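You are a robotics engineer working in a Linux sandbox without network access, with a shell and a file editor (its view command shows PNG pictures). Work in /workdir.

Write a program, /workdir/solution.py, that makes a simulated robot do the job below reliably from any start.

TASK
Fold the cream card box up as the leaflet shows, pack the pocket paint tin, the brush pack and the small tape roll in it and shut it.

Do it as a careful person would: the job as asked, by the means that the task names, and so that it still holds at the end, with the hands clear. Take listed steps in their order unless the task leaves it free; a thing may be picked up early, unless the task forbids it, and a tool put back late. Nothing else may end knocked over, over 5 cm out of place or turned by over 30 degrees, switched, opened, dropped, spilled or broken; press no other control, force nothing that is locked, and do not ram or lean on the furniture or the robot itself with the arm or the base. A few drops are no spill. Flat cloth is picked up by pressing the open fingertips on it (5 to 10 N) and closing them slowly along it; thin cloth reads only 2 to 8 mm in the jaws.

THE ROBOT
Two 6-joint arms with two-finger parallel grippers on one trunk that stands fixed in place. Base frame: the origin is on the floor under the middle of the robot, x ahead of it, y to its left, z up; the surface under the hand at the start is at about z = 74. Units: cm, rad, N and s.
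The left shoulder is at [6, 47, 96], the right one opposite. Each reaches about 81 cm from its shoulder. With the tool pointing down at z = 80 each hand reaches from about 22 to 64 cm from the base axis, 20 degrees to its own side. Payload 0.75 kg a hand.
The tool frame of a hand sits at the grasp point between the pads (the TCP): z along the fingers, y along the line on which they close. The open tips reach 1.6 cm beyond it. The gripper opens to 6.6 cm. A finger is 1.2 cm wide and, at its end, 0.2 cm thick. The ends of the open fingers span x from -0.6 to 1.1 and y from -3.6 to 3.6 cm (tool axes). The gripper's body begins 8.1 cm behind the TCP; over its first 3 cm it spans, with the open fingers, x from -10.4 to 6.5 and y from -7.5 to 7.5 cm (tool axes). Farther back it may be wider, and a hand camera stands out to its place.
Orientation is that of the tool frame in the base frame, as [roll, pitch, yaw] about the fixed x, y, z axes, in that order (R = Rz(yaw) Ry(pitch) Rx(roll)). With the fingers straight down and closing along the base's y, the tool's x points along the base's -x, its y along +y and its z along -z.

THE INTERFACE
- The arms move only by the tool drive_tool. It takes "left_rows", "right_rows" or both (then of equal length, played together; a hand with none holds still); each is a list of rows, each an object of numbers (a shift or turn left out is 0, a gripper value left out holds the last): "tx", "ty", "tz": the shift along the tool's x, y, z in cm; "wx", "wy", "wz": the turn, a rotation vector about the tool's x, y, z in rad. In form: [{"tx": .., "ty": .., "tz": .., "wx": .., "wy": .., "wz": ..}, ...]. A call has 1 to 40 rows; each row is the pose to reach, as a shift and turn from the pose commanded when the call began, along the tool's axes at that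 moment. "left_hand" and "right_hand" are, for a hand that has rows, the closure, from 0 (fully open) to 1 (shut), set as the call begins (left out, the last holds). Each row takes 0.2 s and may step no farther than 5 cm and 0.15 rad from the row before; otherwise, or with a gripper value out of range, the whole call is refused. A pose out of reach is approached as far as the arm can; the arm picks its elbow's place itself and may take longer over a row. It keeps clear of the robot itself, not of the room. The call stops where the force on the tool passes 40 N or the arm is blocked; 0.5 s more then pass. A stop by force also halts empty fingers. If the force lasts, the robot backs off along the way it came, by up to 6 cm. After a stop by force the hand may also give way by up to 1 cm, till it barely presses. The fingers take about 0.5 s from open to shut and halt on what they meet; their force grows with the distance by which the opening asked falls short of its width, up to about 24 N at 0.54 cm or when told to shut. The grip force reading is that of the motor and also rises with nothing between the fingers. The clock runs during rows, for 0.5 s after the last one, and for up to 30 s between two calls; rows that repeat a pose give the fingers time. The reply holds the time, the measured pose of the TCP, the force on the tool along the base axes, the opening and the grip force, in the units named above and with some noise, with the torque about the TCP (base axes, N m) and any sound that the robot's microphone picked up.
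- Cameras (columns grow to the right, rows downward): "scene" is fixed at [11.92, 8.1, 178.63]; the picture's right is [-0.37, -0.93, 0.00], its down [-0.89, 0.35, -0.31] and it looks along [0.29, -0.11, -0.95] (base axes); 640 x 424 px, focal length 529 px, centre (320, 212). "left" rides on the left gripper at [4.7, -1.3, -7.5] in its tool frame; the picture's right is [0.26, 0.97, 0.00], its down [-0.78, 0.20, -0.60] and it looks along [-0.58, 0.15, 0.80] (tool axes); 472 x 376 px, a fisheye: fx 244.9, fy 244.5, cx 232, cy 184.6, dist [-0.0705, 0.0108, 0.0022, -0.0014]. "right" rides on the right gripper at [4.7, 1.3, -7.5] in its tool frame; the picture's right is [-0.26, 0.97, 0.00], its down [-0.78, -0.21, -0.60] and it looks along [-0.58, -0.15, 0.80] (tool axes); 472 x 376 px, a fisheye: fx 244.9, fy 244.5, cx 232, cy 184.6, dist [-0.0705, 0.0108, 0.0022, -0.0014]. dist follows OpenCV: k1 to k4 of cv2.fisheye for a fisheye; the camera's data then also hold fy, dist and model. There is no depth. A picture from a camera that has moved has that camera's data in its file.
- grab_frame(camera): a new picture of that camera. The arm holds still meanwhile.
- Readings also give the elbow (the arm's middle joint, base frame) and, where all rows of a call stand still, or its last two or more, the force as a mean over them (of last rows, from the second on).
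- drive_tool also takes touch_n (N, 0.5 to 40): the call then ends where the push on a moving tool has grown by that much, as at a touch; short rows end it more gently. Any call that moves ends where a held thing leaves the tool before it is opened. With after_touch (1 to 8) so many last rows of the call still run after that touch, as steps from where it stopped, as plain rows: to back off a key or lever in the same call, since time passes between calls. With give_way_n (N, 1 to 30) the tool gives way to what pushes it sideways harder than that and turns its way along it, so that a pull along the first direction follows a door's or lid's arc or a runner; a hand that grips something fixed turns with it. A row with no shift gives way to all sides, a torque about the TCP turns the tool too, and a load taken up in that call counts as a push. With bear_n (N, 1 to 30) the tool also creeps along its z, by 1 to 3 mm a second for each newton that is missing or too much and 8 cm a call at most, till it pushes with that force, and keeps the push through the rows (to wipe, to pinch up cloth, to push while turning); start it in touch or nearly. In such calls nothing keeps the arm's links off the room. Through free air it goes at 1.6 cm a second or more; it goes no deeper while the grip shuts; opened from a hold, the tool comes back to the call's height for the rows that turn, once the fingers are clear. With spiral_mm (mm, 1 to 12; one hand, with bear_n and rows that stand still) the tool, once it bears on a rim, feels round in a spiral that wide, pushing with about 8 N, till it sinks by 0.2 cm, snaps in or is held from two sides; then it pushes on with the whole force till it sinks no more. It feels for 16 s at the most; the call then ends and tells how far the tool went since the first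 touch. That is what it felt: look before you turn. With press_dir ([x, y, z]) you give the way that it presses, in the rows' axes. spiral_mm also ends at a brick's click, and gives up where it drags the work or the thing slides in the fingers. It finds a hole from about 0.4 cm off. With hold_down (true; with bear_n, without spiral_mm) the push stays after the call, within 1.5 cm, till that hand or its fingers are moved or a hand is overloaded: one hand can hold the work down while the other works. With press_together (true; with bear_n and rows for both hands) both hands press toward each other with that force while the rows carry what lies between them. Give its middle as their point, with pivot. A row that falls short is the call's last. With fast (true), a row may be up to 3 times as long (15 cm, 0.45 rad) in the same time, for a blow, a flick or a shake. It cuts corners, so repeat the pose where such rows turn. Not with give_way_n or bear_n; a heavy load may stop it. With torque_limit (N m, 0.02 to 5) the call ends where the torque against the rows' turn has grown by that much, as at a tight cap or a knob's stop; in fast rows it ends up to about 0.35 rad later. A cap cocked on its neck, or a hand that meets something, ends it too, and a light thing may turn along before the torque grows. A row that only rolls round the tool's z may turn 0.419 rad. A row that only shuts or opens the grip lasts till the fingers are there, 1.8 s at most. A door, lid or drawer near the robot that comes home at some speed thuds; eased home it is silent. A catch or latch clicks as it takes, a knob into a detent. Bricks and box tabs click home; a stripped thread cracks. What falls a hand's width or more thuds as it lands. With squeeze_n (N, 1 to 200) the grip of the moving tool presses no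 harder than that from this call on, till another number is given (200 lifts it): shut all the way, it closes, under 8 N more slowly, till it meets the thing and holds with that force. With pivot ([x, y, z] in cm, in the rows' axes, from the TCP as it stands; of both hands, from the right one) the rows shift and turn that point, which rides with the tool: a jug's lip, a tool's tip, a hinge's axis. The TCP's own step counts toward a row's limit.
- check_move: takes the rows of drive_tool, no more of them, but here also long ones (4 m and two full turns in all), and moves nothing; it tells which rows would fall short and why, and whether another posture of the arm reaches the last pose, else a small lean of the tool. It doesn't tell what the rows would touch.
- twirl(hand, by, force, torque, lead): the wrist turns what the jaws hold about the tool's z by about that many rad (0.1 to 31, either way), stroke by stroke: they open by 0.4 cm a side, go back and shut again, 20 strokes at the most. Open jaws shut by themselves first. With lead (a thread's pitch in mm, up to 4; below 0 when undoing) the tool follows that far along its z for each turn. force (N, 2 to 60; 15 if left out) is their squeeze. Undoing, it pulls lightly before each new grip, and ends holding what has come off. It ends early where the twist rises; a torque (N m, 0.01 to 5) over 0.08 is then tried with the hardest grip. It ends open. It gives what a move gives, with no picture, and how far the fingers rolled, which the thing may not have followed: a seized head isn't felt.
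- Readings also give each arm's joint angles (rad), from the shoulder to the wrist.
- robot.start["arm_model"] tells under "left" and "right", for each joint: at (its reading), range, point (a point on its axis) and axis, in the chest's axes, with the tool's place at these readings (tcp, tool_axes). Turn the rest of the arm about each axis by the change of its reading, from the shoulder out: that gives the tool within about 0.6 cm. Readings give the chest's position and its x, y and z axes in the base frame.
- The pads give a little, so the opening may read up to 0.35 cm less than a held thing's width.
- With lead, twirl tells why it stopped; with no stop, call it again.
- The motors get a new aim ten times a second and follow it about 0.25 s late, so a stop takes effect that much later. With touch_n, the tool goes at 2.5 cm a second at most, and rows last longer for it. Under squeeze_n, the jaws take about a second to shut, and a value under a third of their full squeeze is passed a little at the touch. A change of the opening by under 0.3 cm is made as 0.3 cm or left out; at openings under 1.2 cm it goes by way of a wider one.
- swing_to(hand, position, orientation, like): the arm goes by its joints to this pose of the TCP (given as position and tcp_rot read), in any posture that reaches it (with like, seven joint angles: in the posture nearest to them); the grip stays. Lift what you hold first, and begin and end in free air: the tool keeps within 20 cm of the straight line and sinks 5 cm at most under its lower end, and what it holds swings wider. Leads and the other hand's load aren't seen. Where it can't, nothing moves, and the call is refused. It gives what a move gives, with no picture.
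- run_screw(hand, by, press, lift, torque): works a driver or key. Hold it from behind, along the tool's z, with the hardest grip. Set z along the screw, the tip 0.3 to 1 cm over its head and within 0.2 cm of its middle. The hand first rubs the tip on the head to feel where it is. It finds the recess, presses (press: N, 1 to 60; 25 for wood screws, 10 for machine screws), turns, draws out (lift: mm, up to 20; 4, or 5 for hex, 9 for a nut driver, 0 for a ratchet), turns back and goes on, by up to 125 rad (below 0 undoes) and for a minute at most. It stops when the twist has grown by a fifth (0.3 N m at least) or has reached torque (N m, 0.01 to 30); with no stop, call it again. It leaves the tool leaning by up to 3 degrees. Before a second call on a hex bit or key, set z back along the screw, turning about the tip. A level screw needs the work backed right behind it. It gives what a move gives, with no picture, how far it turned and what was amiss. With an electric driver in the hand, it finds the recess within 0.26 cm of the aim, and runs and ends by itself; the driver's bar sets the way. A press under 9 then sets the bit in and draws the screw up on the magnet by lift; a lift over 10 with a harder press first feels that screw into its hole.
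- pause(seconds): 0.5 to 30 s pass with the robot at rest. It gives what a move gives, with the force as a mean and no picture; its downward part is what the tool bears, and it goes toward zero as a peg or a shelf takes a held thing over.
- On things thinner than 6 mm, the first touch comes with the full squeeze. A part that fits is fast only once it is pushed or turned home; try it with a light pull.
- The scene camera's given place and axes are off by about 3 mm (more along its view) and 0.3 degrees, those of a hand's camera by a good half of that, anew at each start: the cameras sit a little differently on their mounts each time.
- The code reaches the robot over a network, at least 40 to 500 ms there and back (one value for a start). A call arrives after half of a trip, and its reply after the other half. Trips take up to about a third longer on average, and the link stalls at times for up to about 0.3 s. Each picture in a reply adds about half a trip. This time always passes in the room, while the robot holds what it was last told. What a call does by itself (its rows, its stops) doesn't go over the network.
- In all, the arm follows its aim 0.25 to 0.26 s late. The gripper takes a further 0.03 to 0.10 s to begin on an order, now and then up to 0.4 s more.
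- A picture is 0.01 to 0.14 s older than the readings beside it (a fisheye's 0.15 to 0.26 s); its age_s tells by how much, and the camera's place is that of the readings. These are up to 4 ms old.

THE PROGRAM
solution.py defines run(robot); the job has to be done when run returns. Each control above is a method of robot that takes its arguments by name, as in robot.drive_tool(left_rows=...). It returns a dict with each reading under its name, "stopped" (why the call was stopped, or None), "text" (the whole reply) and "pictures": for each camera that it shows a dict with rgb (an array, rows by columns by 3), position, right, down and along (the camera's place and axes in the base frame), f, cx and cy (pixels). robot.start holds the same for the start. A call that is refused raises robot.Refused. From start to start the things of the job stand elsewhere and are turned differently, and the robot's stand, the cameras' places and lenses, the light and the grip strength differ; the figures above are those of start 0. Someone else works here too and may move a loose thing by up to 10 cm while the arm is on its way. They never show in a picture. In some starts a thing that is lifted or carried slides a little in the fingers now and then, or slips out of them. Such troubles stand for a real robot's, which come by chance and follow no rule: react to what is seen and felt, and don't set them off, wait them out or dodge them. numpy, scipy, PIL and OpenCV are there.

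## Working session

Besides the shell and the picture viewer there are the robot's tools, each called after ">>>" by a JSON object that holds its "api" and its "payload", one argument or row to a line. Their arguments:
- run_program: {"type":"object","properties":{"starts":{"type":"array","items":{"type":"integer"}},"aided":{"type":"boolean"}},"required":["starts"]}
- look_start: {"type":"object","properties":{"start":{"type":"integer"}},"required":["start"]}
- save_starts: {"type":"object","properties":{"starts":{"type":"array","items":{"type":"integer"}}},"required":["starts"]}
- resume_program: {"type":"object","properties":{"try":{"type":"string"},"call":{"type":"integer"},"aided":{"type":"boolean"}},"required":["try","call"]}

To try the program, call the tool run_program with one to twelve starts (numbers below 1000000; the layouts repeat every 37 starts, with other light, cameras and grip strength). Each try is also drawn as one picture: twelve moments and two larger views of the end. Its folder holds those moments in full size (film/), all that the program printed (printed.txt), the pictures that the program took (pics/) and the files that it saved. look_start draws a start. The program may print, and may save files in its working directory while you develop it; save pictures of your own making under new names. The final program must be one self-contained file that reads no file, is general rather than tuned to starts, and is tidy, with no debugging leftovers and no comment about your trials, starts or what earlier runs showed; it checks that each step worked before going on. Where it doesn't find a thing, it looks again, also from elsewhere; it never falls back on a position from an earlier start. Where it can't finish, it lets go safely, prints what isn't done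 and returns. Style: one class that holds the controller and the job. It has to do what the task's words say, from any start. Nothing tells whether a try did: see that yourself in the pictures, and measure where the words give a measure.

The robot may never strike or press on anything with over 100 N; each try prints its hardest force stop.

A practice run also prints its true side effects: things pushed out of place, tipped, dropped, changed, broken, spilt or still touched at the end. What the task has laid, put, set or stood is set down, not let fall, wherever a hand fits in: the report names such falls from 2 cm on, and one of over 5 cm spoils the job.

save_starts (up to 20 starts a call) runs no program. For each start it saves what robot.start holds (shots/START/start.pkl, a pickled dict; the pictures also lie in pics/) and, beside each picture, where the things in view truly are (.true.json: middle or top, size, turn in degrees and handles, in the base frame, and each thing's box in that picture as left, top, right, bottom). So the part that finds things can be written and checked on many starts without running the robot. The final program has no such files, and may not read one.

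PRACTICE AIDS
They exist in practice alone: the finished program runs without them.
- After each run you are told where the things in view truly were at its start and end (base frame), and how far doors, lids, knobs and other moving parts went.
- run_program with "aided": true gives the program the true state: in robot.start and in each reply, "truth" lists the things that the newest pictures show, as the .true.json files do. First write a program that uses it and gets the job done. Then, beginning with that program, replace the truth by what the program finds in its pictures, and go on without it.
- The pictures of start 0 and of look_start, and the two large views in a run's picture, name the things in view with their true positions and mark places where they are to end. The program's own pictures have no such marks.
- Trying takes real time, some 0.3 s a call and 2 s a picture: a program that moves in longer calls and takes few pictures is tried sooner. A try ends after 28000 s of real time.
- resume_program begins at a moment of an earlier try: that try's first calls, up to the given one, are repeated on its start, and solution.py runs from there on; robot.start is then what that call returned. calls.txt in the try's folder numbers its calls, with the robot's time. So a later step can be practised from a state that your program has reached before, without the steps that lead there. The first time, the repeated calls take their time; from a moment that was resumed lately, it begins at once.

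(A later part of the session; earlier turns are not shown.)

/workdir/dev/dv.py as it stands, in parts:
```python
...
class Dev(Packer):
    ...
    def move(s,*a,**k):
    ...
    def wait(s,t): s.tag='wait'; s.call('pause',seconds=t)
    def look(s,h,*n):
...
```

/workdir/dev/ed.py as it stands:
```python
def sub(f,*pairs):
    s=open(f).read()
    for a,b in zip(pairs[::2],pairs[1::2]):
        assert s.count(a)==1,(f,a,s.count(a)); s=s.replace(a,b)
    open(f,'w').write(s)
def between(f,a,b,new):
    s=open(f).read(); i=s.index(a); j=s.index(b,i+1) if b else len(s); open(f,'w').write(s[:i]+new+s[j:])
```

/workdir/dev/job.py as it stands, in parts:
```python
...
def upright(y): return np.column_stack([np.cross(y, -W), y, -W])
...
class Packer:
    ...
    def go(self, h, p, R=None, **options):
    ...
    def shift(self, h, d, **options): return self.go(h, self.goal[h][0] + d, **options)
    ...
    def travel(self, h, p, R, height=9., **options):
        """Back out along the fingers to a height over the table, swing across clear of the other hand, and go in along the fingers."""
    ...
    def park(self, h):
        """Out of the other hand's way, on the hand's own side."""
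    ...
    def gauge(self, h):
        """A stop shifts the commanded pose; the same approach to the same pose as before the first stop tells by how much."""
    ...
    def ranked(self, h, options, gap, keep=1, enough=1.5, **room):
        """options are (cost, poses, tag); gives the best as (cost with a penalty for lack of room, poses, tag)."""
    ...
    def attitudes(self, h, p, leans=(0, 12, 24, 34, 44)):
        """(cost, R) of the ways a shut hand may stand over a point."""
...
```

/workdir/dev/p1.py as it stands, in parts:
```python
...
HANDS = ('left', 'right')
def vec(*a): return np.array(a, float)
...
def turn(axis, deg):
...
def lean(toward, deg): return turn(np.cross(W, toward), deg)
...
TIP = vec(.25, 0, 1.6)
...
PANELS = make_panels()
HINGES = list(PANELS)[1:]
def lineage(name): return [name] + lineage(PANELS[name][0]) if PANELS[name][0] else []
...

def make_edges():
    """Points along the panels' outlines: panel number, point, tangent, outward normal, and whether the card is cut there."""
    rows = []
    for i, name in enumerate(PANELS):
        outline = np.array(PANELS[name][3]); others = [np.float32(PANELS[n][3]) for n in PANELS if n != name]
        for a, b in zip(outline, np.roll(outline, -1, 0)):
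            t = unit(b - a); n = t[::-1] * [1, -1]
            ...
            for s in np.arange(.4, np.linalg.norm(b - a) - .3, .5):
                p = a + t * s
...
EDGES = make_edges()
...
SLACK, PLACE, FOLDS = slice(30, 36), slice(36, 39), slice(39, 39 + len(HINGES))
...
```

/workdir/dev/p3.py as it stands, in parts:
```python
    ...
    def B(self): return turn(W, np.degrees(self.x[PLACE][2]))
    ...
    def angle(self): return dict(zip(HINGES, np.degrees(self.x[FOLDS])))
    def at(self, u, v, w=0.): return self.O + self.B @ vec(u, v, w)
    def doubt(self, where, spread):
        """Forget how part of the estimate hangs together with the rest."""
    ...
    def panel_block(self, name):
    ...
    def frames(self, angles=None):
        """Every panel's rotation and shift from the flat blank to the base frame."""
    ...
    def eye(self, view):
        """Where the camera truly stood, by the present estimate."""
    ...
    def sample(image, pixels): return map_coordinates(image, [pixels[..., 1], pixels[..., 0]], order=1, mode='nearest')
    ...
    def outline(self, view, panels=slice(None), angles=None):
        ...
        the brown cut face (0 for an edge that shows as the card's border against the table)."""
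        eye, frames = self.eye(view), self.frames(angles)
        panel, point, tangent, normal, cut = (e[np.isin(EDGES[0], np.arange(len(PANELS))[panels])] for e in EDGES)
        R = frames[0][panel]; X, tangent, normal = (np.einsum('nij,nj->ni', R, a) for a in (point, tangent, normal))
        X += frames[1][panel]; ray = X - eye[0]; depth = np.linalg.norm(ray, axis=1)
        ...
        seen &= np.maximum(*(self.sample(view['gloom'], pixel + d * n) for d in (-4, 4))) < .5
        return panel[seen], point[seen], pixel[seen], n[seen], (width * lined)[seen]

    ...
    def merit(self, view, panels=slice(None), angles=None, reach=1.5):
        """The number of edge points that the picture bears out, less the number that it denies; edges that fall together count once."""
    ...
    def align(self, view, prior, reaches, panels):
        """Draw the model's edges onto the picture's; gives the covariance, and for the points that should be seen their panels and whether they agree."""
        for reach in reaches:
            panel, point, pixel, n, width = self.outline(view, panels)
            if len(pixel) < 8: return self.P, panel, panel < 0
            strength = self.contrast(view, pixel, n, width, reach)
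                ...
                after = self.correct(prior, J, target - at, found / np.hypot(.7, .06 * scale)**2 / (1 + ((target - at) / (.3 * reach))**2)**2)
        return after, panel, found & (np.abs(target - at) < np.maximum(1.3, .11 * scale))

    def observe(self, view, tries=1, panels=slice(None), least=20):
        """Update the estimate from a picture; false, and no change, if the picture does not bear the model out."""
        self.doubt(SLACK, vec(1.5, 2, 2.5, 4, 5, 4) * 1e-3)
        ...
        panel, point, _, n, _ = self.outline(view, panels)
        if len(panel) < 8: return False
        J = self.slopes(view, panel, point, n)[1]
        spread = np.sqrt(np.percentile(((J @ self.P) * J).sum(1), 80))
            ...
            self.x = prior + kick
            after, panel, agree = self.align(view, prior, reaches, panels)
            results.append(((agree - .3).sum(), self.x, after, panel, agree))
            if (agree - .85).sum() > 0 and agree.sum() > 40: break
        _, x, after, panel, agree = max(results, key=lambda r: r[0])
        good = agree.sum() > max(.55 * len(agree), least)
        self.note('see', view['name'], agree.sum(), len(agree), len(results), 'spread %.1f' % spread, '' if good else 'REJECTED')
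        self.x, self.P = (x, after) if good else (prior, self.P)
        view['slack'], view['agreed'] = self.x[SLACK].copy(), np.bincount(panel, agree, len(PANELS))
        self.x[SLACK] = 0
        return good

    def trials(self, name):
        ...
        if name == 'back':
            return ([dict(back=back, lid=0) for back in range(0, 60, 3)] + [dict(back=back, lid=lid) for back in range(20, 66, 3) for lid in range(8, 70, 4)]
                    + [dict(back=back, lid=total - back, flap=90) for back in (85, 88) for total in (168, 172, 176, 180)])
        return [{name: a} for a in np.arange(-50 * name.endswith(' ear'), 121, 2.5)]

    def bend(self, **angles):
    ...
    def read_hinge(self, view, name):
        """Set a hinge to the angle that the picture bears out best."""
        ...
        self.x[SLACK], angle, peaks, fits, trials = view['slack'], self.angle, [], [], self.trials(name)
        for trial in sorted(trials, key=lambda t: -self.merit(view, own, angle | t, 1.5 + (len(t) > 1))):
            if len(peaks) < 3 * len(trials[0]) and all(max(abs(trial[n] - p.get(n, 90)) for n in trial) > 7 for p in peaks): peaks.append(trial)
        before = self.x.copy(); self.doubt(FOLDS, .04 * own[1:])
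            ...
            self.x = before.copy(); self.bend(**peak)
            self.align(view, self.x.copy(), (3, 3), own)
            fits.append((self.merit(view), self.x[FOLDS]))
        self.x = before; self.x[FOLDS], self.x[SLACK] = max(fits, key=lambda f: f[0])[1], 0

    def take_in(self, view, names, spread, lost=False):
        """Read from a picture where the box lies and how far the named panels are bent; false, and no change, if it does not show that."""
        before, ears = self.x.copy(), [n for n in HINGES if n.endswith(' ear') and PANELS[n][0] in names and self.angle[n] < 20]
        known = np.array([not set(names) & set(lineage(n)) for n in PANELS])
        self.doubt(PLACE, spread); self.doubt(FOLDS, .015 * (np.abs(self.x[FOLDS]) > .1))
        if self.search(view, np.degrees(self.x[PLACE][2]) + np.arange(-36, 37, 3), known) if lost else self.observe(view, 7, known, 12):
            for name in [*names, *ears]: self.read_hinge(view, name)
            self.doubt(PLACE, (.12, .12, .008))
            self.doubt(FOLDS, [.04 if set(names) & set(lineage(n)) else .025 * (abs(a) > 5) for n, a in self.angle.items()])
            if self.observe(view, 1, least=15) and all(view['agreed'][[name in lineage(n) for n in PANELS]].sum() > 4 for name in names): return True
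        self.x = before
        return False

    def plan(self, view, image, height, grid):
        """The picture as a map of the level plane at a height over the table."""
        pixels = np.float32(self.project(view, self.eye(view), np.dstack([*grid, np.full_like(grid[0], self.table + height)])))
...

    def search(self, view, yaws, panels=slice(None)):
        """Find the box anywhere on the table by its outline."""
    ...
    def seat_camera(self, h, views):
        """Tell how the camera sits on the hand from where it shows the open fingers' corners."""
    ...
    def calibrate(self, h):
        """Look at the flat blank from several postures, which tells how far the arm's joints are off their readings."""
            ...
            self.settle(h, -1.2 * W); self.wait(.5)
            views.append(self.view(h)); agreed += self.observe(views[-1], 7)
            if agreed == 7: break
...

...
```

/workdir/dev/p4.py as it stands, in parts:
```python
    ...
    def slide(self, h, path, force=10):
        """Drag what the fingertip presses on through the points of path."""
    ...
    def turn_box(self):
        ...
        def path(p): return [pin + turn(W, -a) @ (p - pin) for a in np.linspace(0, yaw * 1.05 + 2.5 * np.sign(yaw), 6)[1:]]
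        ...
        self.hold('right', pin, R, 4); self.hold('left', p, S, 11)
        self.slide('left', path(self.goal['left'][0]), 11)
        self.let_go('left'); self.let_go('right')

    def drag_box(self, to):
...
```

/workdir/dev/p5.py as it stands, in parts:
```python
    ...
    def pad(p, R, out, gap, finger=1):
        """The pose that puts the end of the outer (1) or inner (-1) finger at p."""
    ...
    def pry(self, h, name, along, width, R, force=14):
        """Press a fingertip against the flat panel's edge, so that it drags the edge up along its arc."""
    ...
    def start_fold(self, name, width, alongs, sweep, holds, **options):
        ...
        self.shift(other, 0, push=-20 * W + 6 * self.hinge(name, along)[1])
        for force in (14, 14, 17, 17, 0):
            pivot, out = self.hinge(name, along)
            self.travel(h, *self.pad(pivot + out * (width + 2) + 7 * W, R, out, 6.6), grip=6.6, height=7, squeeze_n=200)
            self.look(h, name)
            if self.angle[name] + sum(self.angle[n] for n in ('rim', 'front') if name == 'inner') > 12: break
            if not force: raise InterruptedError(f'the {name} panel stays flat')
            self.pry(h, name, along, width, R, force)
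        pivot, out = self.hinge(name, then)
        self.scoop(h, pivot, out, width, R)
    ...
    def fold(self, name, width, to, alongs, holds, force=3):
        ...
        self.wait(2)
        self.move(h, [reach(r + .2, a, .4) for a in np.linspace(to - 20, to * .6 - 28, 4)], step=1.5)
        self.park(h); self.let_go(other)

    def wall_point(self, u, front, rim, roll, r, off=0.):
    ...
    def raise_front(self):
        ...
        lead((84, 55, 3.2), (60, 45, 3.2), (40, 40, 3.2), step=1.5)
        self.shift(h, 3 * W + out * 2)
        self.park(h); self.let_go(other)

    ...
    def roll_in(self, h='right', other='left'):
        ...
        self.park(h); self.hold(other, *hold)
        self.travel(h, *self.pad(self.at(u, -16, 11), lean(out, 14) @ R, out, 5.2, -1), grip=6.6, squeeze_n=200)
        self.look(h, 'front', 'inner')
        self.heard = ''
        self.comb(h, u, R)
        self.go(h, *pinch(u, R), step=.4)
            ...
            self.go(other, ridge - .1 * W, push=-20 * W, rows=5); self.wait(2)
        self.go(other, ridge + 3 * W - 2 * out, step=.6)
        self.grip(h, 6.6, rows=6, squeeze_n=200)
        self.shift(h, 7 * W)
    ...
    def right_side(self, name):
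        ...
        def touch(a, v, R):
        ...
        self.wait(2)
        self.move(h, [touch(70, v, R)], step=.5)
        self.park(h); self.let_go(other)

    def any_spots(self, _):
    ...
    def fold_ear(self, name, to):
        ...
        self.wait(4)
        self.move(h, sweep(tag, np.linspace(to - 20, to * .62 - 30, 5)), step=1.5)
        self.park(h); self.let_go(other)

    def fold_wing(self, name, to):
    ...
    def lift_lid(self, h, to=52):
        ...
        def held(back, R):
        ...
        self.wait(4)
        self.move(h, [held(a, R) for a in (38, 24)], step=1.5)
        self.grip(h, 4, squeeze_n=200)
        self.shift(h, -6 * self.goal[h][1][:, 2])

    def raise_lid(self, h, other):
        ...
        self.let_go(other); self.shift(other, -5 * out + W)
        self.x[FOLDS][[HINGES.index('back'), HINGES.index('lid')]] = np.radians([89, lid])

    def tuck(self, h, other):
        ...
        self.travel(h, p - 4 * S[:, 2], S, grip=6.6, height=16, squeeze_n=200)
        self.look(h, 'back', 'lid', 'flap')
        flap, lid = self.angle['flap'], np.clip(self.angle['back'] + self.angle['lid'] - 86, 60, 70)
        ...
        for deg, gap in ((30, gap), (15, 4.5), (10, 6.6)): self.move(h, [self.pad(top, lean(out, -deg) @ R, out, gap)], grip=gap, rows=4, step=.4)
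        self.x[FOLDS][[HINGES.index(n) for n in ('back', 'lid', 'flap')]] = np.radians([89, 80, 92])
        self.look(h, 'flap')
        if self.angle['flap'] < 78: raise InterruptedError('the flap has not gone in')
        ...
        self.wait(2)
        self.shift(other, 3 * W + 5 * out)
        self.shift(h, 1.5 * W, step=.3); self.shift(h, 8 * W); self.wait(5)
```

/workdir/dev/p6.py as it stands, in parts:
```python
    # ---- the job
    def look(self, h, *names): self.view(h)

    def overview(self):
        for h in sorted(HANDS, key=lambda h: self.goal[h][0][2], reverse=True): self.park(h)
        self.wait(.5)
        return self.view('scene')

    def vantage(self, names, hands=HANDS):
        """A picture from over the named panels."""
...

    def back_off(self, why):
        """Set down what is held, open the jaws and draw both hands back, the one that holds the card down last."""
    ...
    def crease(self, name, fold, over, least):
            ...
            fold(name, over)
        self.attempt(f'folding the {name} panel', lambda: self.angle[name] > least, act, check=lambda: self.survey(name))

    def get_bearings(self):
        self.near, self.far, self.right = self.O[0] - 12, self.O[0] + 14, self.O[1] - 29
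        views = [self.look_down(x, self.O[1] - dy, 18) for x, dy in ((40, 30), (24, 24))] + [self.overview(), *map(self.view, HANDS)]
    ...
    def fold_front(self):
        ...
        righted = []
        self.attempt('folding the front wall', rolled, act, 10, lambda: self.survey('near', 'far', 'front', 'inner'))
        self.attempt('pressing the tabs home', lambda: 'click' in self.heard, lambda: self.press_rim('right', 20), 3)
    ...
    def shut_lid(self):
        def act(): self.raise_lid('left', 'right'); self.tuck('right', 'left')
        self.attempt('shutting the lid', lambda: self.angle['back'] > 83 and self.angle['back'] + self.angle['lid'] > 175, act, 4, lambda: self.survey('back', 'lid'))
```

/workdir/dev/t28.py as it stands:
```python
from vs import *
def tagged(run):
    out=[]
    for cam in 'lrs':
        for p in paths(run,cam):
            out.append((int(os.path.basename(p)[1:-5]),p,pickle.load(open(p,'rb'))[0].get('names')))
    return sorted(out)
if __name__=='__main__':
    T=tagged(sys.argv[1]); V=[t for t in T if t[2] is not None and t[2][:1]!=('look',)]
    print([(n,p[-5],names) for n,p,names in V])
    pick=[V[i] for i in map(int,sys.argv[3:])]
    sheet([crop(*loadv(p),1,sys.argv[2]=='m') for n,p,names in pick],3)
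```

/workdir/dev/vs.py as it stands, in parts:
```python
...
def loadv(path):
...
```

View /workdir/dev/a.png

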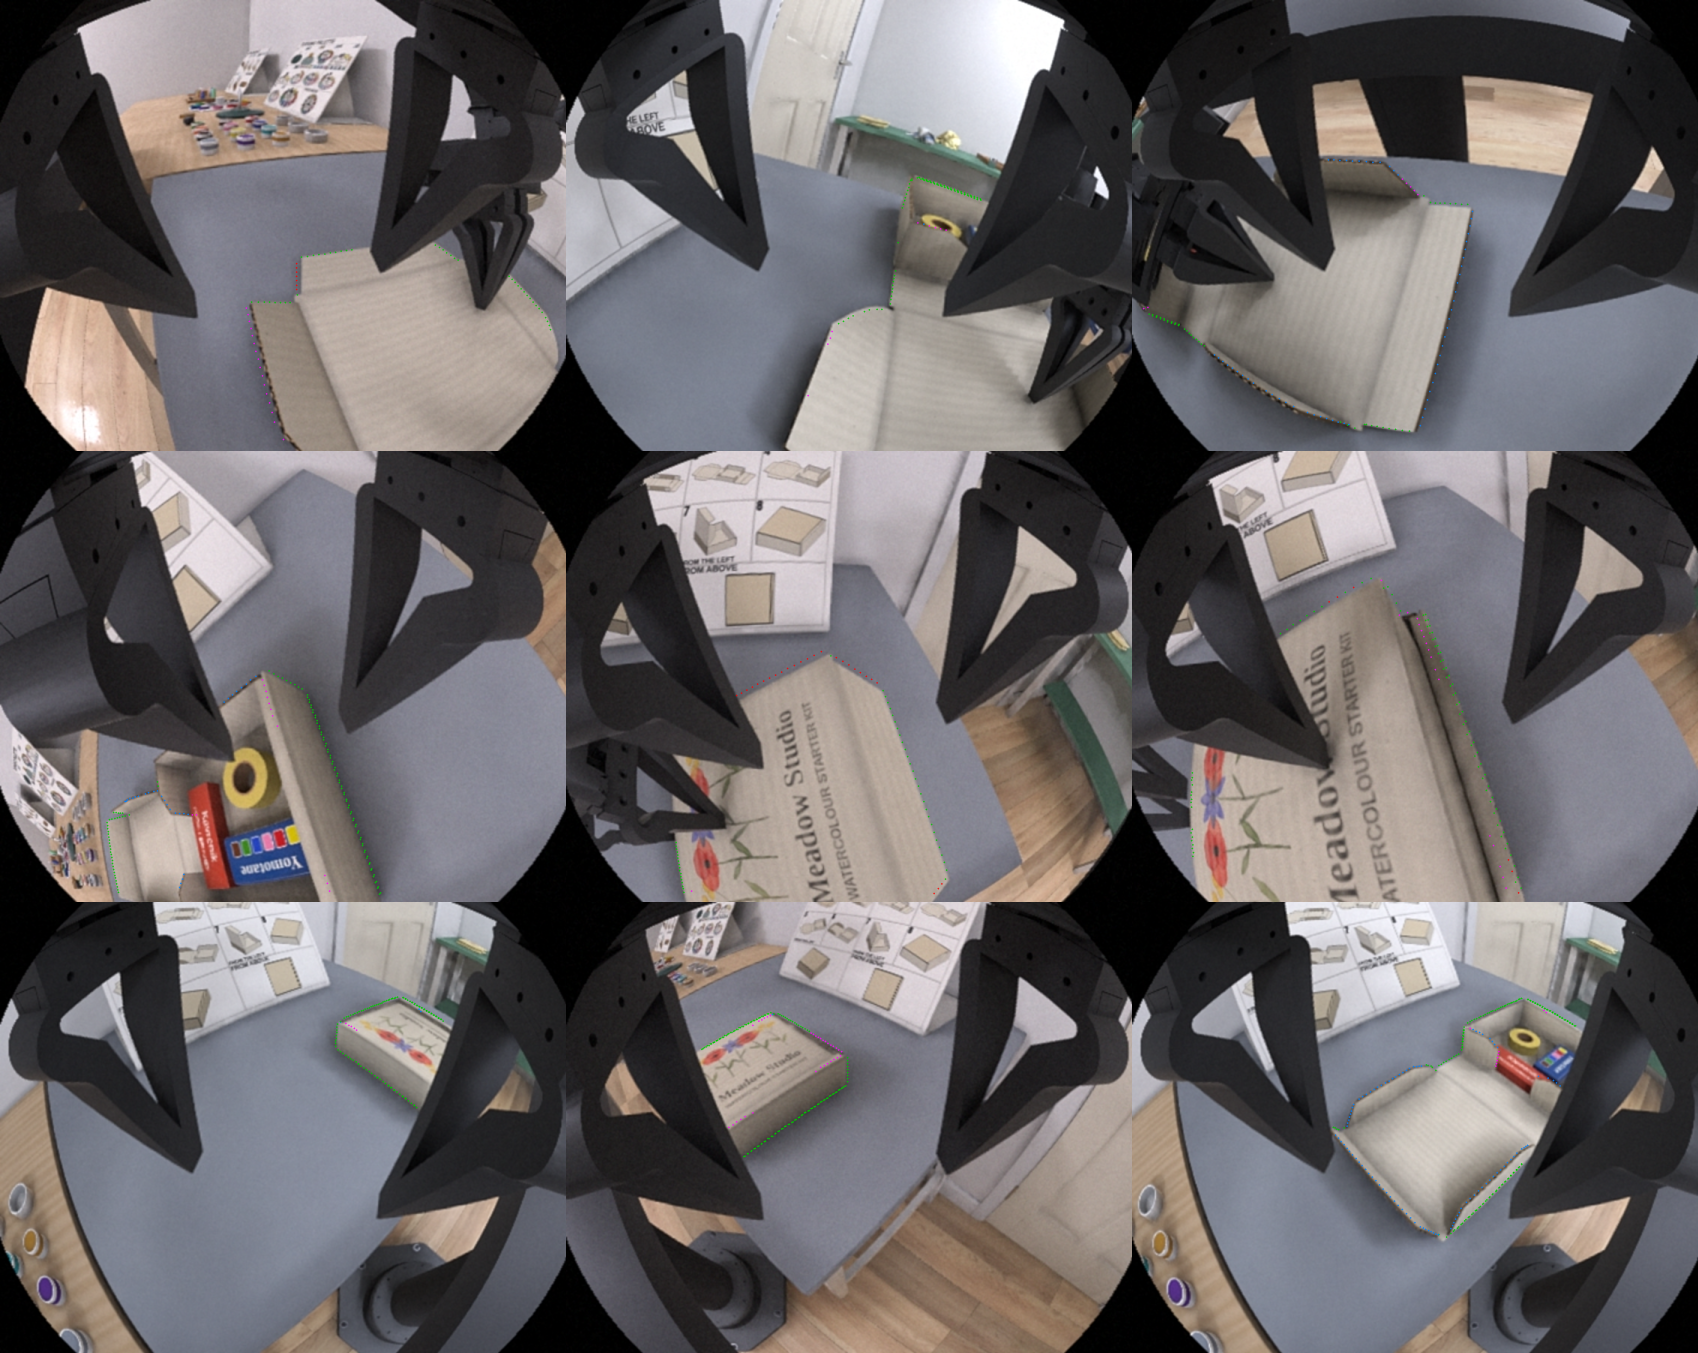

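```bash
cd /workdir/dev; python3 - <<'E'
from ed import sub, between
sub('p3.py','''        eye, frames = self.eye(view), self.frames(angles)
        panel, point, tangent, normal, cut = (e[np.isin(EDGES[0], np.arange(len(PANELS))[panels])] for e in EDGES)
''','''        eye, frames, a = self.eye(view), self.frames(angles), angles or self.angle
        covered = [n.endswith('front ear') and a['front'] > 80 or n.endswith('back ear') and a['back'] + a['lid'] > 160 for n in PANELS]
        panel, point, tangent, normal, cut = (e[np.isin(EDGES[0], np.setdiff1d(np.arange(len(PANELS))[panels], np.flatnonzero(covered)))] for e in EDGES)
''','''        return panel[seen], point[seen]''','''        if (seen & ~lined).any(): seen &= lined | (self.sample(view['warmth'], pixel + 5 * n) < np.median(self.sample(view['warmth'], (pixel - 4 * n)[seen & ~lined])) + .14)
        return panel[seen], point[seen]''',
'''        """Draw the model's edges onto the picture's; gives the covariance, and for the points that should be seen their panels and whether they agree."""''',
'''        """Draw the model's edges onto the picture's. Gives the covariance and, for the points that should be seen, their panels,
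        whether they agree, and how much each tells of the box's place along u and along v."""''',
'return self.P, panel, panel < 0','return self.P, panel, panel < 0, pixel * 0',
'''        return after, panel, found & (np.abs(target - at) < np.maximum(1.3, .11 * scale))''',
'''        return after, panel, found & (np.abs(target - at) < np.maximum(1.3, .11 * scale)), (J[:, PLACE][:, :2] @ self.B[:2, :2] / scale[:, None])**2''',
'''"""Update the estimate from a picture; false, and no change, if the picture does not bear the model out."""''',
'''"""Update the estimate if the picture bears the model out (True). False if it denies the model, None if it leaves that open."""''',
'''        if len(panel) < 8: return False
''','''        view['slack'] = np.zeros(6)
        if len(panel) < 8: return None
''',
'''            after, panel, agree = self.align(view, prior, reaches, panels)
            results.append(((agree - .3).sum(), self.x, after, panel, agree))
''','''            after, panel, agree, share = self.align(view, prior, reaches, panels)
            results.append(((agree - .3).sum(), self.x, after, panel, agree, share))
''',
'''        _, x, after, panel, agree = max(results, key=lambda r: r[0])
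        good = agree.sum() > max(.55 * len(agree), least)
''','''        _, x, after, panel, agree, share = max(results, key=lambda r: r[0])
        denied = ((agree - .4) @ share < -2.5).any()
        good = not denied and agree.sum() > max(.55 * len(agree), least)
''',"'' if good else 'REJECTED')","'' if good else 'DENIED' if denied else 'OPEN')",
'''        self.x[SLACK] = 0
        return good
''','''        self.x[SLACK] = 0
        return True if good else False if denied else None
''',
'''            return ([dict(back=back, lid=0) for back in range(0, 60, 3)] + [dict(back=back, lid=lid) for back in range(20, 66, 3) for lid in range(8, 70, 4)]
''','''            flap = min(self.angle['flap'], 64)
            return ([dict(back=back, lid=lid, flap=flap) for back in range(0, 70, 4) for lid in range(0, 70 if back > 15 else 1, 5)]
''',
'''        for trial in sorted(trials, key=lambda t: -self.merit(view, own, angle | t, 1.5 + (len(t) > 1))):
''','''        def surprise(t): return min(sum(abs(t[n] - angle[n]) for n in t) / 10, 3)
        for trial in sorted(trials, key=lambda t: surprise(t) - self.merit(view, own, angle | t, 1.5 + (len(t) > 1))):
''','''fits.append((self.merit(view), self.x[FOLDS]))''','''fits.append((self.merit(view) - surprise(peak), self.x[FOLDS]))''',
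'''            self.align(view, self.x.copy(), (3, 3), own)''','''            self.align(view, self.x.copy(), (3, 3), own)''')
between('p3.py','    def take_in(','    def plan(self','''    def take_in(self, view, names, spread, lost=False):
        """Read from a picture where the box lies and how far the named panels are bent; gives the verdict as observe does."""
        before, ears = self.x.copy(), [n for n in HINGES if n.endswith(' ear') and PANELS[n][0] in names and self.angle[n] < -10 and n not in names]
        known = np.array([not set(names) & set(lineage(n)) for n in PANELS])
        self.doubt(PLACE, spread); self.doubt(FOLDS, .015 * (np.abs(self.x[FOLDS]) > .1))
        seen = bool(self.search(view, np.degrees(self.x[PLACE][2]) + np.arange(-45, 46, 3), known)) if lost else self.observe(view, 7, known, 12)
        if names and seen is not False:
            for name in [*names, *ears]: self.read_hinge(view, name)
            self.doubt(PLACE, (.12, .12, .008) if seen else spread)
            self.doubt(FOLDS, [.04 if set(names) & set(lineage(n)) else .025 * (abs(a) > 5) for n, a in self.angle.items()])
            seen = self.observe(view, 1, least=15)
        if not seen: self.x = before
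        return seen

''')
sub('p4.py','''        self.slide('left', path(self.goal['left'][0]), 11)
''','''        self.slide('left', path(self.goal['left'][0]), 11)
        self.x[PLACE] = *(pin + turn(W, -yaw) @ (self.O - pin))[:2], 0
''')
sub('p5.py','''        for force in (14, 14, 17, 17, 0):
''','''        for tries, force in enumerate((14, 14, 17, 17, 0)):
''','''            self.look(h, name)
            if self.angle[name] + sum(self.angle[n] for n in ('rim', 'front') if name == 'inner') > 12: break
''','''            self.look(h, *[name][:tries])
            if self.angle[name] + sum(self.angle[n] for n in ('rim', 'front') if name == 'inner') > 10: break
''','''            self.pry(h, name, along, width, R, force)
''','''            self.pry(h, name, along, width, R, force); self.bend(**{name: 15})
''','''np.linspace(to - 20, to * .6 - 28, 4)], step=1.5)
''','''np.linspace(to - 20, to * .6 - 28, 4)], step=1.5)
        self.bend(**{name: max(rest_angle(to), self.angle[name])}, **{n: -33 for n in HINGES if n.endswith(' ear') and PANELS[n][0] == name})
''','''        self.shift(h, 3 * W + out * 2)
''','''        self.bend(front=53, rim=9, inner=55)
        self.shift(h, 3 * W + out * 2)
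''','''        self.travel(h, *self.pad(self.at(u, -16, 11), lean(out, 14) @ R, out, 5.2, -1), grip=6.6, squeeze_n=200)
        self.look(h, 'front', 'inner')
        self.heard = ''
''','''        self.travel(h, self.at(u, -10, 13.5), R, grip=6.6, squeeze_n=200)
        self.look(h)
        self.move(h, [self.pad(self.at(u, -16, 11.5), lean(out, 14) @ R, out, 5.2, -1)], step=2.)
        self.heard = ''
''','''        self.go(other, ridge + 3 * W - 2 * out, step=.6)
''','''        self.bend(**(dict(front=88, rim=88, inner=92) if 'click' in self.heard else dict(rim=20, inner=75)))
        self.go(other, ridge + 3 * W - 2 * out, step=.6)
''','''        self.move(h, [touch(70, v, R)], step=.5)
''','''        self.move(h, [touch(70, v, R)], step=.5)
        self.bend(**{name: 91})
''','''np.linspace(to - 20, to * .62 - 30, 5)), step=1.5)
''','''np.linspace(to - 20, to * .62 - 30, 5)), step=1.5)
        self.bend(**{name: rest_angle(to)})
''','''        self.move(h, [held(a, R) for a in (38, 24)], step=1.5)
''','''        self.move(h, [held(a, R) for a in (38, 24)], step=1.5)
        self.bend(back=rest_angle(to))
''','''        self.x[FOLDS][[HINGES.index('back'), HINGES.index('lid')]] = np.radians([89, lid])
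''','''        self.bend(back=89, lid=lid)
''',"self.look(h, 'back', 'lid', 'flap')","self.look(h, 'lid', 'flap')",
'''        self.x[FOLDS][[HINGES.index(n) for n in ('back', 'lid', 'flap')]] = np.radians([89, 80, 92])
''','''        self.bend(back=89, lid=80, flap=92)
''','''        self.shift(other, 3 * W + 5 * out)
''','''        self.bend(back=88, lid=92, flap=88)
        self.shift(other, 3 * W + 5 * out)
''')
sub('p1.py','def make_edges():','''def rest_angle(most):
    """Where a crease springs back to after it has been bent over that far."""
    return .62 * (most - 14)

def make_edges():''')
between('p6.py','    def look(self','    def overview','''    def look(self, h, *names):
        """Check the box's place, and the named panels, from where the hand stands."""
        self.wait(.5)
        before = self.O
        if self.take_in(self.view(h), names, (.35, .35, .02)) is False and not self.mishaps or np.linalg.norm(self.O - before) > 2:
            raise InterruptedError('the box is not where it was')

''')
between('p6.py','    def vantage(self','    def back_off','''    def vantage(self, target, hands=HANDS):
        """A picture from over a point."""
        target = vec(*target[:2], self.table + 2)
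        def options(h):
            return [(c + 8 * abs(R[:, 0] @ self.B[:, 1]), [(target + R @ (TIP - self.mount[h][0] - vec(-7.5, 0, 32)), R)], h) for c, R in self.attitudes(h, target, (0, 12, 24))]
        _, poses, h = min((self.ranked(h, options(h), 6.6)[0] for h in hands), key=lambda o: o[0])
        self.park(HANDS[h == 'left'])
        if h in self.astray: self.gauge(h)
        self.travel(h, *poses[0], grip=6.6, squeeze_n=200); self.wait(.5)
        self.watcher = h
        return self.view(h)

    def survey(self, *names):
        """Find where the box lies and how far the named panels are bent, from one place after another till a picture shows it all."""
        for aside in (0, 4, -5, 8, 0):
            target = np.mean([self.panel_block(n)[0] for n in names or ['base']], 0) * .75 + self.at(0, 4) * .25 + self.B[:, 1] * aside
            view = self.vantage(target, HANDS if not aside else [HANDS[aside < 0]])
            if self.take_in(view, names, (.9, .9, .05)) or self.take_in(view, names, (.9, .9, .05), True):
                if np.linalg.norm(self.O - self.at(0, 0)) < 5 and all(view['agreed'][[name in lineage(n) for n in PANELS]].sum() > 3 for name in names): return
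            else: self.take_in(self.overview(), (), (.9, .9, .05), True)
        raise RuntimeError('the box is not to be seen')

''')
E
grep -n "def begin" -A4 dv.py; ls /workdir/shots | tr '\n' ' '
```

```text
79:    def begin(s):
80-        s.box(); s.quiet=True; s.park('left'); s.park('right'); s.view('scene'); s.doubt(PLACE,(.04,.04,.005))
81-        for h in HANDS: s.calibrate(h); s.note(np.degrees(s.x[JOINTS[h]]),s.x[SEAT[h]][:3],s.bias[h]*1e3)
82-        s.quiet=False; s.wait(.5)
0 1 10 11 12 13 14 15 16 17 18 19 2 3 4 5 6 7 8 9 
```

```bash
cd /workdir/runs; grep -H "BACK OFF" 04*/log.txt 050*/log.txt | cut -c1-130 | sed 's/ \+/ /g' | awk -F: '{print $2}' | sort | uniq -c | sort -rn | head -20; grep -il "someone\|moved by\|was moved" 0*/printed.txt 0*/*.txt 2>/dev/null | head; ls 050_start3 | grep -v '^p[0-9]\|^v[0-9]'; python3 - <<'E'
import glob,re
for f in sorted(glob.glob('/workdir/runs/04[5-9]*/log.txt')+glob.glob('/workdir/runs/050*/log.txt')):
    prev=None
    for l in open(f):
        m=re.search(r'B=([-\d.]+),([-\d.]+)',l)
        if m and l.startswith('#'):
            p=tuple(map(float,m.groups()))
            if prev and ((p[0]-prev[0])**2+(p[1]-prev[1])**2)**.5>1.5:
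                z=re.search(r' [lr] [-\d.]+,[-\d.]+,([-\d.]+)',l)
                if not z or float(z.group(1))>6: print(f.split('/')[-2],prev,l[:120].strip())
            prev=p
E
```

```text
     24  BACK OFF the double wall is not in the fingers
     12  BACK OFF the arm falls short
     11  BACK OFF stopped in row 1 (right hand)
      9  BACK OFF the box has been brought into reach
      8  BACK OFF the box has moved
      7  BACK OFF stopped in row 6 (left hand)
      7  BACK OFF stopped in row 3 (right hand)
      6  BACK OFF stopped in row 4 (right hand)
      4  BACK OFF stopped in row 6 (right hand)
      3  BACK OFF stopped in row 8 (left hand)
      3  BACK OFF stopped in row 5 (right hand)
      3  BACK OFF stopped in row 22 (right hand)
      3  BACK OFF stopped in row 21 (right hand)
      3  BACK OFF stopped in row 2 (right hand)
      2  BACK OFF the paint tin is not in the fingers
      2  BACK OFF stopped in row 7 (left hand)
      2  BACK OFF stopped in row 20 (right hand)
      1  BACK OFF the far wing panel stays flat
      1  BACK OFF stopped in row 5 (left hand)
      1  BACK OFF stopped in row 4 (left hand)
calls.txt
film
film.png
log.txt
pics
printed.txt
solution.py
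st
046_start13 (43.0, 3.7) #279 SURVEY r -8.8,-27.1,25.3 e0.1,-0.1,0.6 F8,5,0 g0.0 | N=38.0 bk=-7.0 nf=-34.0 F=92.0 lid=-5.0 fw=1.0 B=39.8,-13.4,18
046_start13 (39.8, -13.4) #280  r -13.8,-25.6,20.4 e0.1,0.1,0.4 F1,-0,3 g0.0 | N=59.0 bk=-4.0 nf=-25.0 lid=-3.0 B=37.4,-14.8,12.4/3/55
046_start13 (37.4, -14.9) #282  r -13.5,-23.2,17.0 e0.0,0.1,0.0 F-6,-6,-2 g0.0 | N=68.0 bk=-6.0 nf=-17.0 B=39.1,-14.2,9.0/-12/46
046_start13 (39.1, -14.2) #283  r -13.6,-23.2,17.2 e-0.0,0.2,0.2 F7,6,-0 g6.6 | N=66.0 bk=-9.0 nf=-21.0 lid=-5.0 B=41.3,-15.2,9.2/-6/48
046_start13 (41.3, -15.2) #284  l -0.6,34.5,24.2 e0.1,0.1,-0.2 F4,-5,-1 g0.0 | N=67.0 bk=-1.0 nf=-11.0 ff=-22.0 B=42.1,-17.0,8.7/-19/48
046_start13 (42.1, -17.0) #293  r 0.0,-15.4,8.1 e0.0,0.1,0.3 F1,2,5 g4.0 | N=92.0 fr=1.0 bk=-2.0 nf=-58.0 rim=1.0 ff=-16.0 B=49.7,-24.5,6.2/-4/24
046_start13 (49.2, -24.5) #301  r -18.6,-16.8,17.5 e0.0,0.0,0.5 F7,4,-2 g5.2 | N=64.0 bk=-1.0 nf=-14.0 ff=-16.0 B=41.1,-32.3,8.8/-15/50
046_start13 (41.7, -32.6) #307  r -0.3,-15.6,7.8 e-0.3,-0.1,0.0 F-3,-0,2 g4.0 | N=58.0 bk=-2.0 nf=-83.0 B=49.0,-40.8,3.7/9/45
046_start13 (49.6, -41.7) #316  r -18.7,3.6,17.3 e-0.1,-0.2,0.3 F9,0,-1 g5.2 | N=68.0 bk=-1.0 nf=-10.0 B=41.8,-33.3,8.7/-21/47
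046_start13 (42.4, -33.4) #322  r -0.4,-15.7,7.8 e-0.4,-0.2,0.0 F-6,-1,2 g4.0 | N=58.0 bk=-2.0 nf=-82.0 B=48.2,-41.3,3.5/7/45
046_start13 (49.0, -42.0) #331  r -18.0,3.4,17.4 e-0.0,-0.1,0.4 F8,1,-1 g5.2 | N=68.0 bk=-0.0 nf=-10.0 B=41.8,-33.2,8.8/-21/47
046_start13 (42.3, -33.4) #337  r -0.2,-15.5,7.9 e-0.2,-0.0,0.1 F-3,-1,3 g4.0 | N=57.0 bk=-2.0 nf=-82.0 B=48.3,-41.2,3.6/7/46
046_start13 (48.6, -42.3) #346  r -18.2,3.5,17.4 e-0.0,0.1,0.4 F7,0,-1 g5.2 | N=68.0 bk=-1.0 nf=-10.0 B=41.8,-33.0,8.8/-21/47
046_start13 (42.2, -33.3) #352  r 0.0,-15.5,7.9 e0.0,-0.0,0.1 F-0,-0,4 g4.0 | N=57.0 bk=-2.0 nf=-82.0 B=48.4,-41.2,3.6/7/46
046_start13 (48.6, -42.2) #361  r -18.2,3.3,17.4 e-0.1,-0.1,0.4 F7,1,-2 g5.2 | N=68.0 bk=-1.0 nf=-10.0 B=41.8,-33.2,8.8/-21/47
046_start13 (42.2, -33.4) #367  r -0.2,-15.7,7.9 e-0.2,-0.2,0.1 F-4,-1,2 g4.0 | N=58.0 bk=-2.0 nf=-82.0 B=48.3,-41.4,3.5/7/46
046_start13 (48.7, -42.3) #376  r -17.9,3.5,17.3 e0.1,-0.1,0.3 F8,2,-1 g5.2 | N=69.0 bk=-1.0 nf=-10.0 B=42.0,-33.1,8.7/-21/46
046_start13 (42.4, -33.3) #382  r -0.3,-15.7,7.9 e-0.3,-0.2,0.1 F-4,-1,3 g4.0 | N=58.0 bk=-2.0 nf=-82.0 B=48.6,-41.3,3.6/8/45
046_start13 (49.0, -42.2) #391  r -18.2,3.7,17.5 e0.0,-0.2,0.5 F8,-0,-2 g5.2 | N=68.0 bk=-0.0 nf=-10.0 B=41.9,-33.2,8.8/-21/47
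046_start13 (42.5, -33.4) #397  r -0.3,-15.7,7.7 e-0.3,-0.2,-0.1 F-3,-2,3 g4.0 | N=59.0 bk=-2.0 nf=-83.0 B=48.7,-41.3,3.5/8/45
046_start13 (49.1, -42.2) #406  r -18.2,3.6,17.2 e0.2,-0.3,0.2 F9,1,-2 g5.2 | N=69.0 bk=-1.0 nf=-11.0 B=42.1,-33.1,8.6/-20/46
046_start5 (44.6, 6.2) #432  l 4.8,3.6,7.4 e0.2,-0.1,0.0 F-1,0,-5 g0.0 | N=50.0 B=47.2,5.1,0.1/-6/0
046_start5 (43.2, 7.9) #704 SURVEY r -11.4,-31.7,25.3 e0.1,-0.3,0.6 F8,5,1 g0.0 | N=39.0 bk=-6.0 nf=-32.0 lid=-5.0 fw=1.0 B=39.7,-14.6,18.3/29/
046_start5 (39.7, -14.6) #705  r -16.3,-29.8,20.2 e0.2,0.0,0.2 F1,-0,3 g0.0 | N=47.0 nf=-21.0 lid=-3.0 B=35.5,-15.8,11.2/3/68
046_start5 (35.6, -15.9) #707  r -14.9,-22.4,17.0 e0.2,0.2,0.0 F-6,-6,-2 g0.0 | N=65.0 bk=-2.0 nf=-17.0 lid=-2.0 B=38.0,-9.7,8.7/-11/50
046_start5 (38.0, -9.7) #708  r -14.8,-22.3,17.1 e0.2,0.2,0.1 F6,6,-2 g6.6 | N=62.0 bk=-5.0 nf=-21.0 lid=-3.0 B=40.3,-10.7,8.8/-5/53
049_start12 (38.0, -0.7) #559  r -10.3,-21.6,17.4 e-0.1,2.3,0.4 F-11,-7,0 g3.1 | bk=-2.0 F=88.0 fr=90.0 rim=38.0 in=125.0 ff=90.0 B=34.9,-17.3,12
049_start18 (39.5, 2.6) #600  r -6.6,-28.9,25.1 e-0.2,0.2,0.4 F7,6,1 g2.3 | bk=-8.0 nf=89.0 fr=80.0 rim=24.0 in=100.0 B=40.7,-20.5,19.2/-96/68
049_start18 (40.7, -20.5) #601  r -11.4,-27.6,20.6 e0.1,0.1,0.6 F1,1,3 g1.9 | nb=93.0 bk=0.0 fr=58.0 rim=25.0 in=82.0 ff=86.0 B=37.7,-17.8,15.7/-1
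049_start18 (37.8, -17.7) #605  r -10.5,-23.5,17.3 e0.4,0.2,0.3 F-6,-6,-1 g1.9 | nf=88.0 fr=52.0 fb=95.0 in=78.0 B=35.7,-8.2,0.1/-48/0
049_start7 (38.6, 8.6) #702 SURVEY l 0.9,25.9,24.7 e0.1,0.1,0.3 F8,-5,1 g0.0 | bk=-2.0 in=113.0 rim=41.0 fb=92.0 B=36.9,9.1,6.9/4/16
049_start7 (36.9, 9.1) #707  r -5.1,-35.9,24.9 e0.2,0.1,0.1 F8,5,-0 g3.0 | in=109.0 rim=46.0 B=40.4,-29.3,20.4/-125/39
049_start7 (40.4, -29.3) #708  r -10.1,-34.6,19.9 e0.2,0.2,-0.1 F1,0,2 g3.0 | B=34.3,-29.2,14.7/-130/37
049_start7 (34.3, -29.2) #710  r -9.0,-24.0,17.0 e0.2,0.2,0.0 F-7,-6,-1 g3.0 | B=34.4,-18.6,11.9/-129/37
049_start7 (34.4, -18.6) #711  r -9.0,-24.0,17.2 e0.2,0.2,0.2 F7,7,-1 g6.5 | B=32.5,-77.2,-68.3/-174/173 heard: thud, thud, thud
050_start1 (39.3, 3.4) #260 SURVEY l -11.4,1.6,24.9 e0.2,0.1,-0.1 F2,-2,-5 g6.5 | B=39.6,5.0,0.1/2/0
050_start10 (40.0, 8.4) #688  l 0.1,5.9,7.3 e0.2,0.3,-0.3 F-2,1,-7 g0.0 | in=52.0 rim=93.0 fr=88.0 bk=-0.0 B=39.9,6.0,0.0/0/0
050_start16 (34.3, 9.1) #330 SURVEY r 6.0,-14.8,23.8 e-0.1,0.1,-0.1 F0,0,-5 g6.6 | B=32.7,9.5,0.1/0/0
050_start2 (37.3, 7.2) #537 SURVEY r -3.8,-10.1,23.7 e0.2,0.1,-0.2 F5,8,-1 g6.6 | nf=88.0 B=37.5,5.7,0.1/11/0
```

```bash
cd /workdir/dev; python3 - <<'E'
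from ed import sub, between
between('p6.py','    def survey(self','    def back_off','''    def survey(self, *names):
        """Find where the box lies and how far the named panels are bent, from one place after another till a picture shows it all."""
        found = False
        for aside in (0, 4, -5, 8, -1):
            target = np.mean([self.panel_block(n)[0] for n in names or ['base']], 0) * .75 + self.at(0, 4) * .25 + self.B[:, 1] * aside
            view = self.vantage(target, [HANDS[aside < 0]] if aside else HANDS)
            if self.take_in(view, names, (.9, .9, .05)) or self.take_in(view, names, (.9, .9, .05), True):
                found = True
                if all(view['agreed'][[name in lineage(n) for n in PANELS]].sum() > 3 for name in names): return
            elif not found: self.take_in(self.overview(), (), (.9, .9, .05), True)
        if not found: raise RuntimeError('the box is not to be seen')

''')
sub('p6.py','''check=lambda: self.survey(name))''','''check=lambda: self.survey(*[PANELS[name][0]] * name.endswith(' ear'), name))''',
'''    def get_bearings(self):
''','''    def find_blank(self):
        for guess in ((42, 14), (42, 0), (42, 28)):
            self.x[PLACE] = *guess, 0
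            views = [self.overview(), *map(self.view, HANDS)]
            if any(self.search(view, np.arange(-180, 180, 3)) for view in views): return
        raise RuntimeError('the box is not to be seen')

    def begin(self):
        """Find the blank, and learn from looking at it how the arms and their cameras truly stand."""
        self.find_blank()
        for h in HANDS:
            if not any(self.calibrate(h) or self.find_blank() for _ in range(3)): raise RuntimeError(f'the {h} camera does not show the box')
        self.doubt(slice(SLACK.start), 0)

    def get_bearings(self):
''',"self.survey('near', 'far', 'front', 'inner')","self.survey('front', 'near', 'far')","self.survey('back', 'lid')","self.survey('back')")
sub('p3.py','agreed += self.observe(views[-1], 7)','agreed += bool(self.observe(views[-1], 7))')
E
./mk; cat > t37.py <<'E'
"""unaided calibration replay"""
from t30 import *
def cal(run):
    T=tagged(run); c,v=loadv(T[0][1]); true=c.x[PLACE].copy(); aided=None
    c.x[:]=0; c.near=0.
    c.P=np.diag(np.r_[[.02, .02, .02, .04, .04, .04] * 2, [.15, .15, .25, .004, .004, .004] * 2, .3, .3, .6, [.006] * 3, np.zeros(9 + len(HINGES))] ** 2)
    notes=[]; c.note=lambda *a:notes.append(f'{a[2]}/{a[3]}{a[-1][:1]}'); t=time.time()
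    ok=c.search(v,np.arange(-180,180,3)); print(run,'search',ok,(c.x[PLACE]-true)*[1,1,57.3],round(time.time()-t,1))
    i=1
    for h in HANDS:
        views=[]
        while T[i][1][-5]==h[0] and len(views)<10 and (len(views)<7 or T[i][0]-T[i-1][0]<6):
            c2,v=loadv(T[i][1]); views.append(v); c.observe(v,7); i+=1
        c.seat_camera(h,views)
    c3,_=loadv(T[i][1]); print('  ',' '.join(notes),'pose',(c.x[PLACE]-true)*[1,1,57.3])
    for h in HANDS:
        d=[]
        for u,vv in((0,0),(-12,0),(12,0),(0,-15),(0,20)):
            R=upright(V); q=c.ik(h,vec(38+u,4+vv,75)-R@TIP,R)
            def tip(k): p,R,_=k.fk(h,q+k.x[JOINTS[h]]); return p+R@TIP
            Bt=turn(W,np.degrees(true[2]-c.x[PLACE][2])); d.append(Bt@(tip(c)-c.O)+vec(*true[:2],74)-tip(c3))
        print('  ',h,np.degrees(c.x[JOINTS[h]]-c3.x[JOINTS[h]]).round(1),'tip diff',np.mean(d,0),np.std(d,0))
for run in sys.argv[1:]: cal(run)
E
(python3 t37.py 050_start1 050_start2 050_start3 050_start5 > o1.txt 2>&1 & python3 t37.py 050_start7 050_start10 050_start12 050_start16 > o2.txt 2>&1; wait); cat o1.txt o2.txt
```

```text
050_start1 search True [ 0.47 -0.66  0.  ] 2.3
   152/171 116/123 131/139 63/69 75/81 58/64 107/115 88/99 125/143 111/123 115/123 105/119 96/101 79/90 105/117 pose [ 0.08 -0.02  0.1 ]
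   left [-0.   0.1 -0.1  0.   0.  -0.1] tip diff [-0.03  0.01 -0.01] [0.02 0.01 0.  ]
   right [-0.   0.  -0.  -0.   0.1  0. ] tip diff [-0.05 -0.01  0.02] [0.02 0.02 0.  ]
050_start2 search True [ 0.89 -0.28 -0.12] 2.3
   224/243 105/114 101/123 60/64 54/59 64/75 92/109 117/135 95/126 109/122 121/133 112/122 79/90 104/118 107/131 pose [0.53 0.24 0.21]
   left [-0.5  0.3 -0.5 -0.1  0.2 -0.3] tip diff [-0.1  -0.04 -0.06] [0.02 0.09 0.01]
   right [-0.2  0.5 -1.  -0.1  0.3 -0.2] tip diff [-0.24 -0.21  0.01] [0.03 0.12 0.  ]
050_start3 search True [ 0.3  -0.12 -0.58] 2.1
   82/85 98/110 80/84 62/69 50/54 72/79 63/66 121/159 99/113 113/129 85/97 118/147 72/93 100/112 78/101 pose [ 0.32  0.22 -0.12]
   left [-0.3  0.2 -0.3 -0.1  0.2 -0.3] tip diff [ 0.01 -0.05 -0.03] [0.06 0.09 0.01]
   right [-0.2  0.6 -1.2  0.   0.5 -0.1] tip diff [-0.06 -0.15 -0.02] [0.08 0.11 0.  ]
050_start5 search True [ 0.83  0.38 -0.23] 2.4
   193/225 99/110 103/132 66/74 55/64 66/76 94/99 117/130 111/121 123/137 103/121 144/175 76/94 108/122 94/119 pose [0.02 0.27 0.15]
   left [-0.2 -0.2  0.4  0.  -0.1 -0.1] tip diff [ 0.04 -0.07  0.04] [0.05 0.04 0.01]
   right [ 0.1  0.4 -0.8  0.   0.4 -0. ] tip diff [-0.06 -0.1   0.02] [0.05 0.07 0.  ]
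050_start7 search True [ 0.54 -0.28  0.15] 2.2
   179/192 73/84 137/157 89/98 102/111 55/67 99/106 68/78 120/137 156/169 130/146 153/171 84/93 78/83 85/101 104/112 pose [ 0.49 -0.48 -0.12]
   left [ 0.2  0.9 -1.5 -0.   0.6 -0.1] tip diff [-0.36  0.14 -0.16] [0.17 0.15 0.03]
   right [-0.4 -0.3  0.6 -0.1 -0.2 -0.1] tip diff [-0.11  0.16  0.02] [0.08 0.05 0.  ]
050_start10 search True [ 0.61  0.02 -0.07] 2.2
   178/188 117/124 112/128 66/76 85/126 56/63 83/102 51/58 147/158 128/138 92/100 100/109 98/108 81/93 80/91 pose [-0.27 -0.1  -0.08]
   left [ 0.3 -0.2  0.3  0.  -0.   0.2] tip diff [0.05 0.02 0.03] [0.01 0.05 0.  ]
   right [ 0.2 -0.3  0.6 -0.1 -0.2  0.4] tip diff [0.13 0.06 0.04] [0.02 0.06 0.  ]
050_start12 search True [ 0.21 -0.19  0.62] 2.2
   223/248 96/112 98/109 71/84 54/58 66/74 87/93 135/151 97/137 83/102 93/107 118/141 89/106 94/109 119/139 pose [ 0.01 -0.49 -0.28]
   left [ 0.2  0.6 -1.1 -0.1  0.3  0.1] tip diff [-0.01  0.15 -0.06] [0.11 0.12 0.01]
   right [-0.3 -0.6  0.9  0.1 -0.2 -0.1] tip diff [0.11 0.17 0.11] [0.07 0.08 0.01]
050_start16 search True [ 0.33 -0.42  0.57] 2.7
   169/181 95/110 89/100 59/66 57/60 59/74 83/97 110/143 99/117 72/79 92/106 39/55 61/71 87/102 99/131 56/74 78/91 pose [0.44 0.09 0.31]
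   left [-0.4  0.3 -0.5 -0.   0.1 -0. ] tip diff [-0.06  0.05 -0.06] [0.04 0.06 0.01]
   right [-0.3  0.5 -1.   0.1  0.5 -0.6] tip diff [-0.17 -0.13 -0.05] [0.04 0.13 0.01]
```

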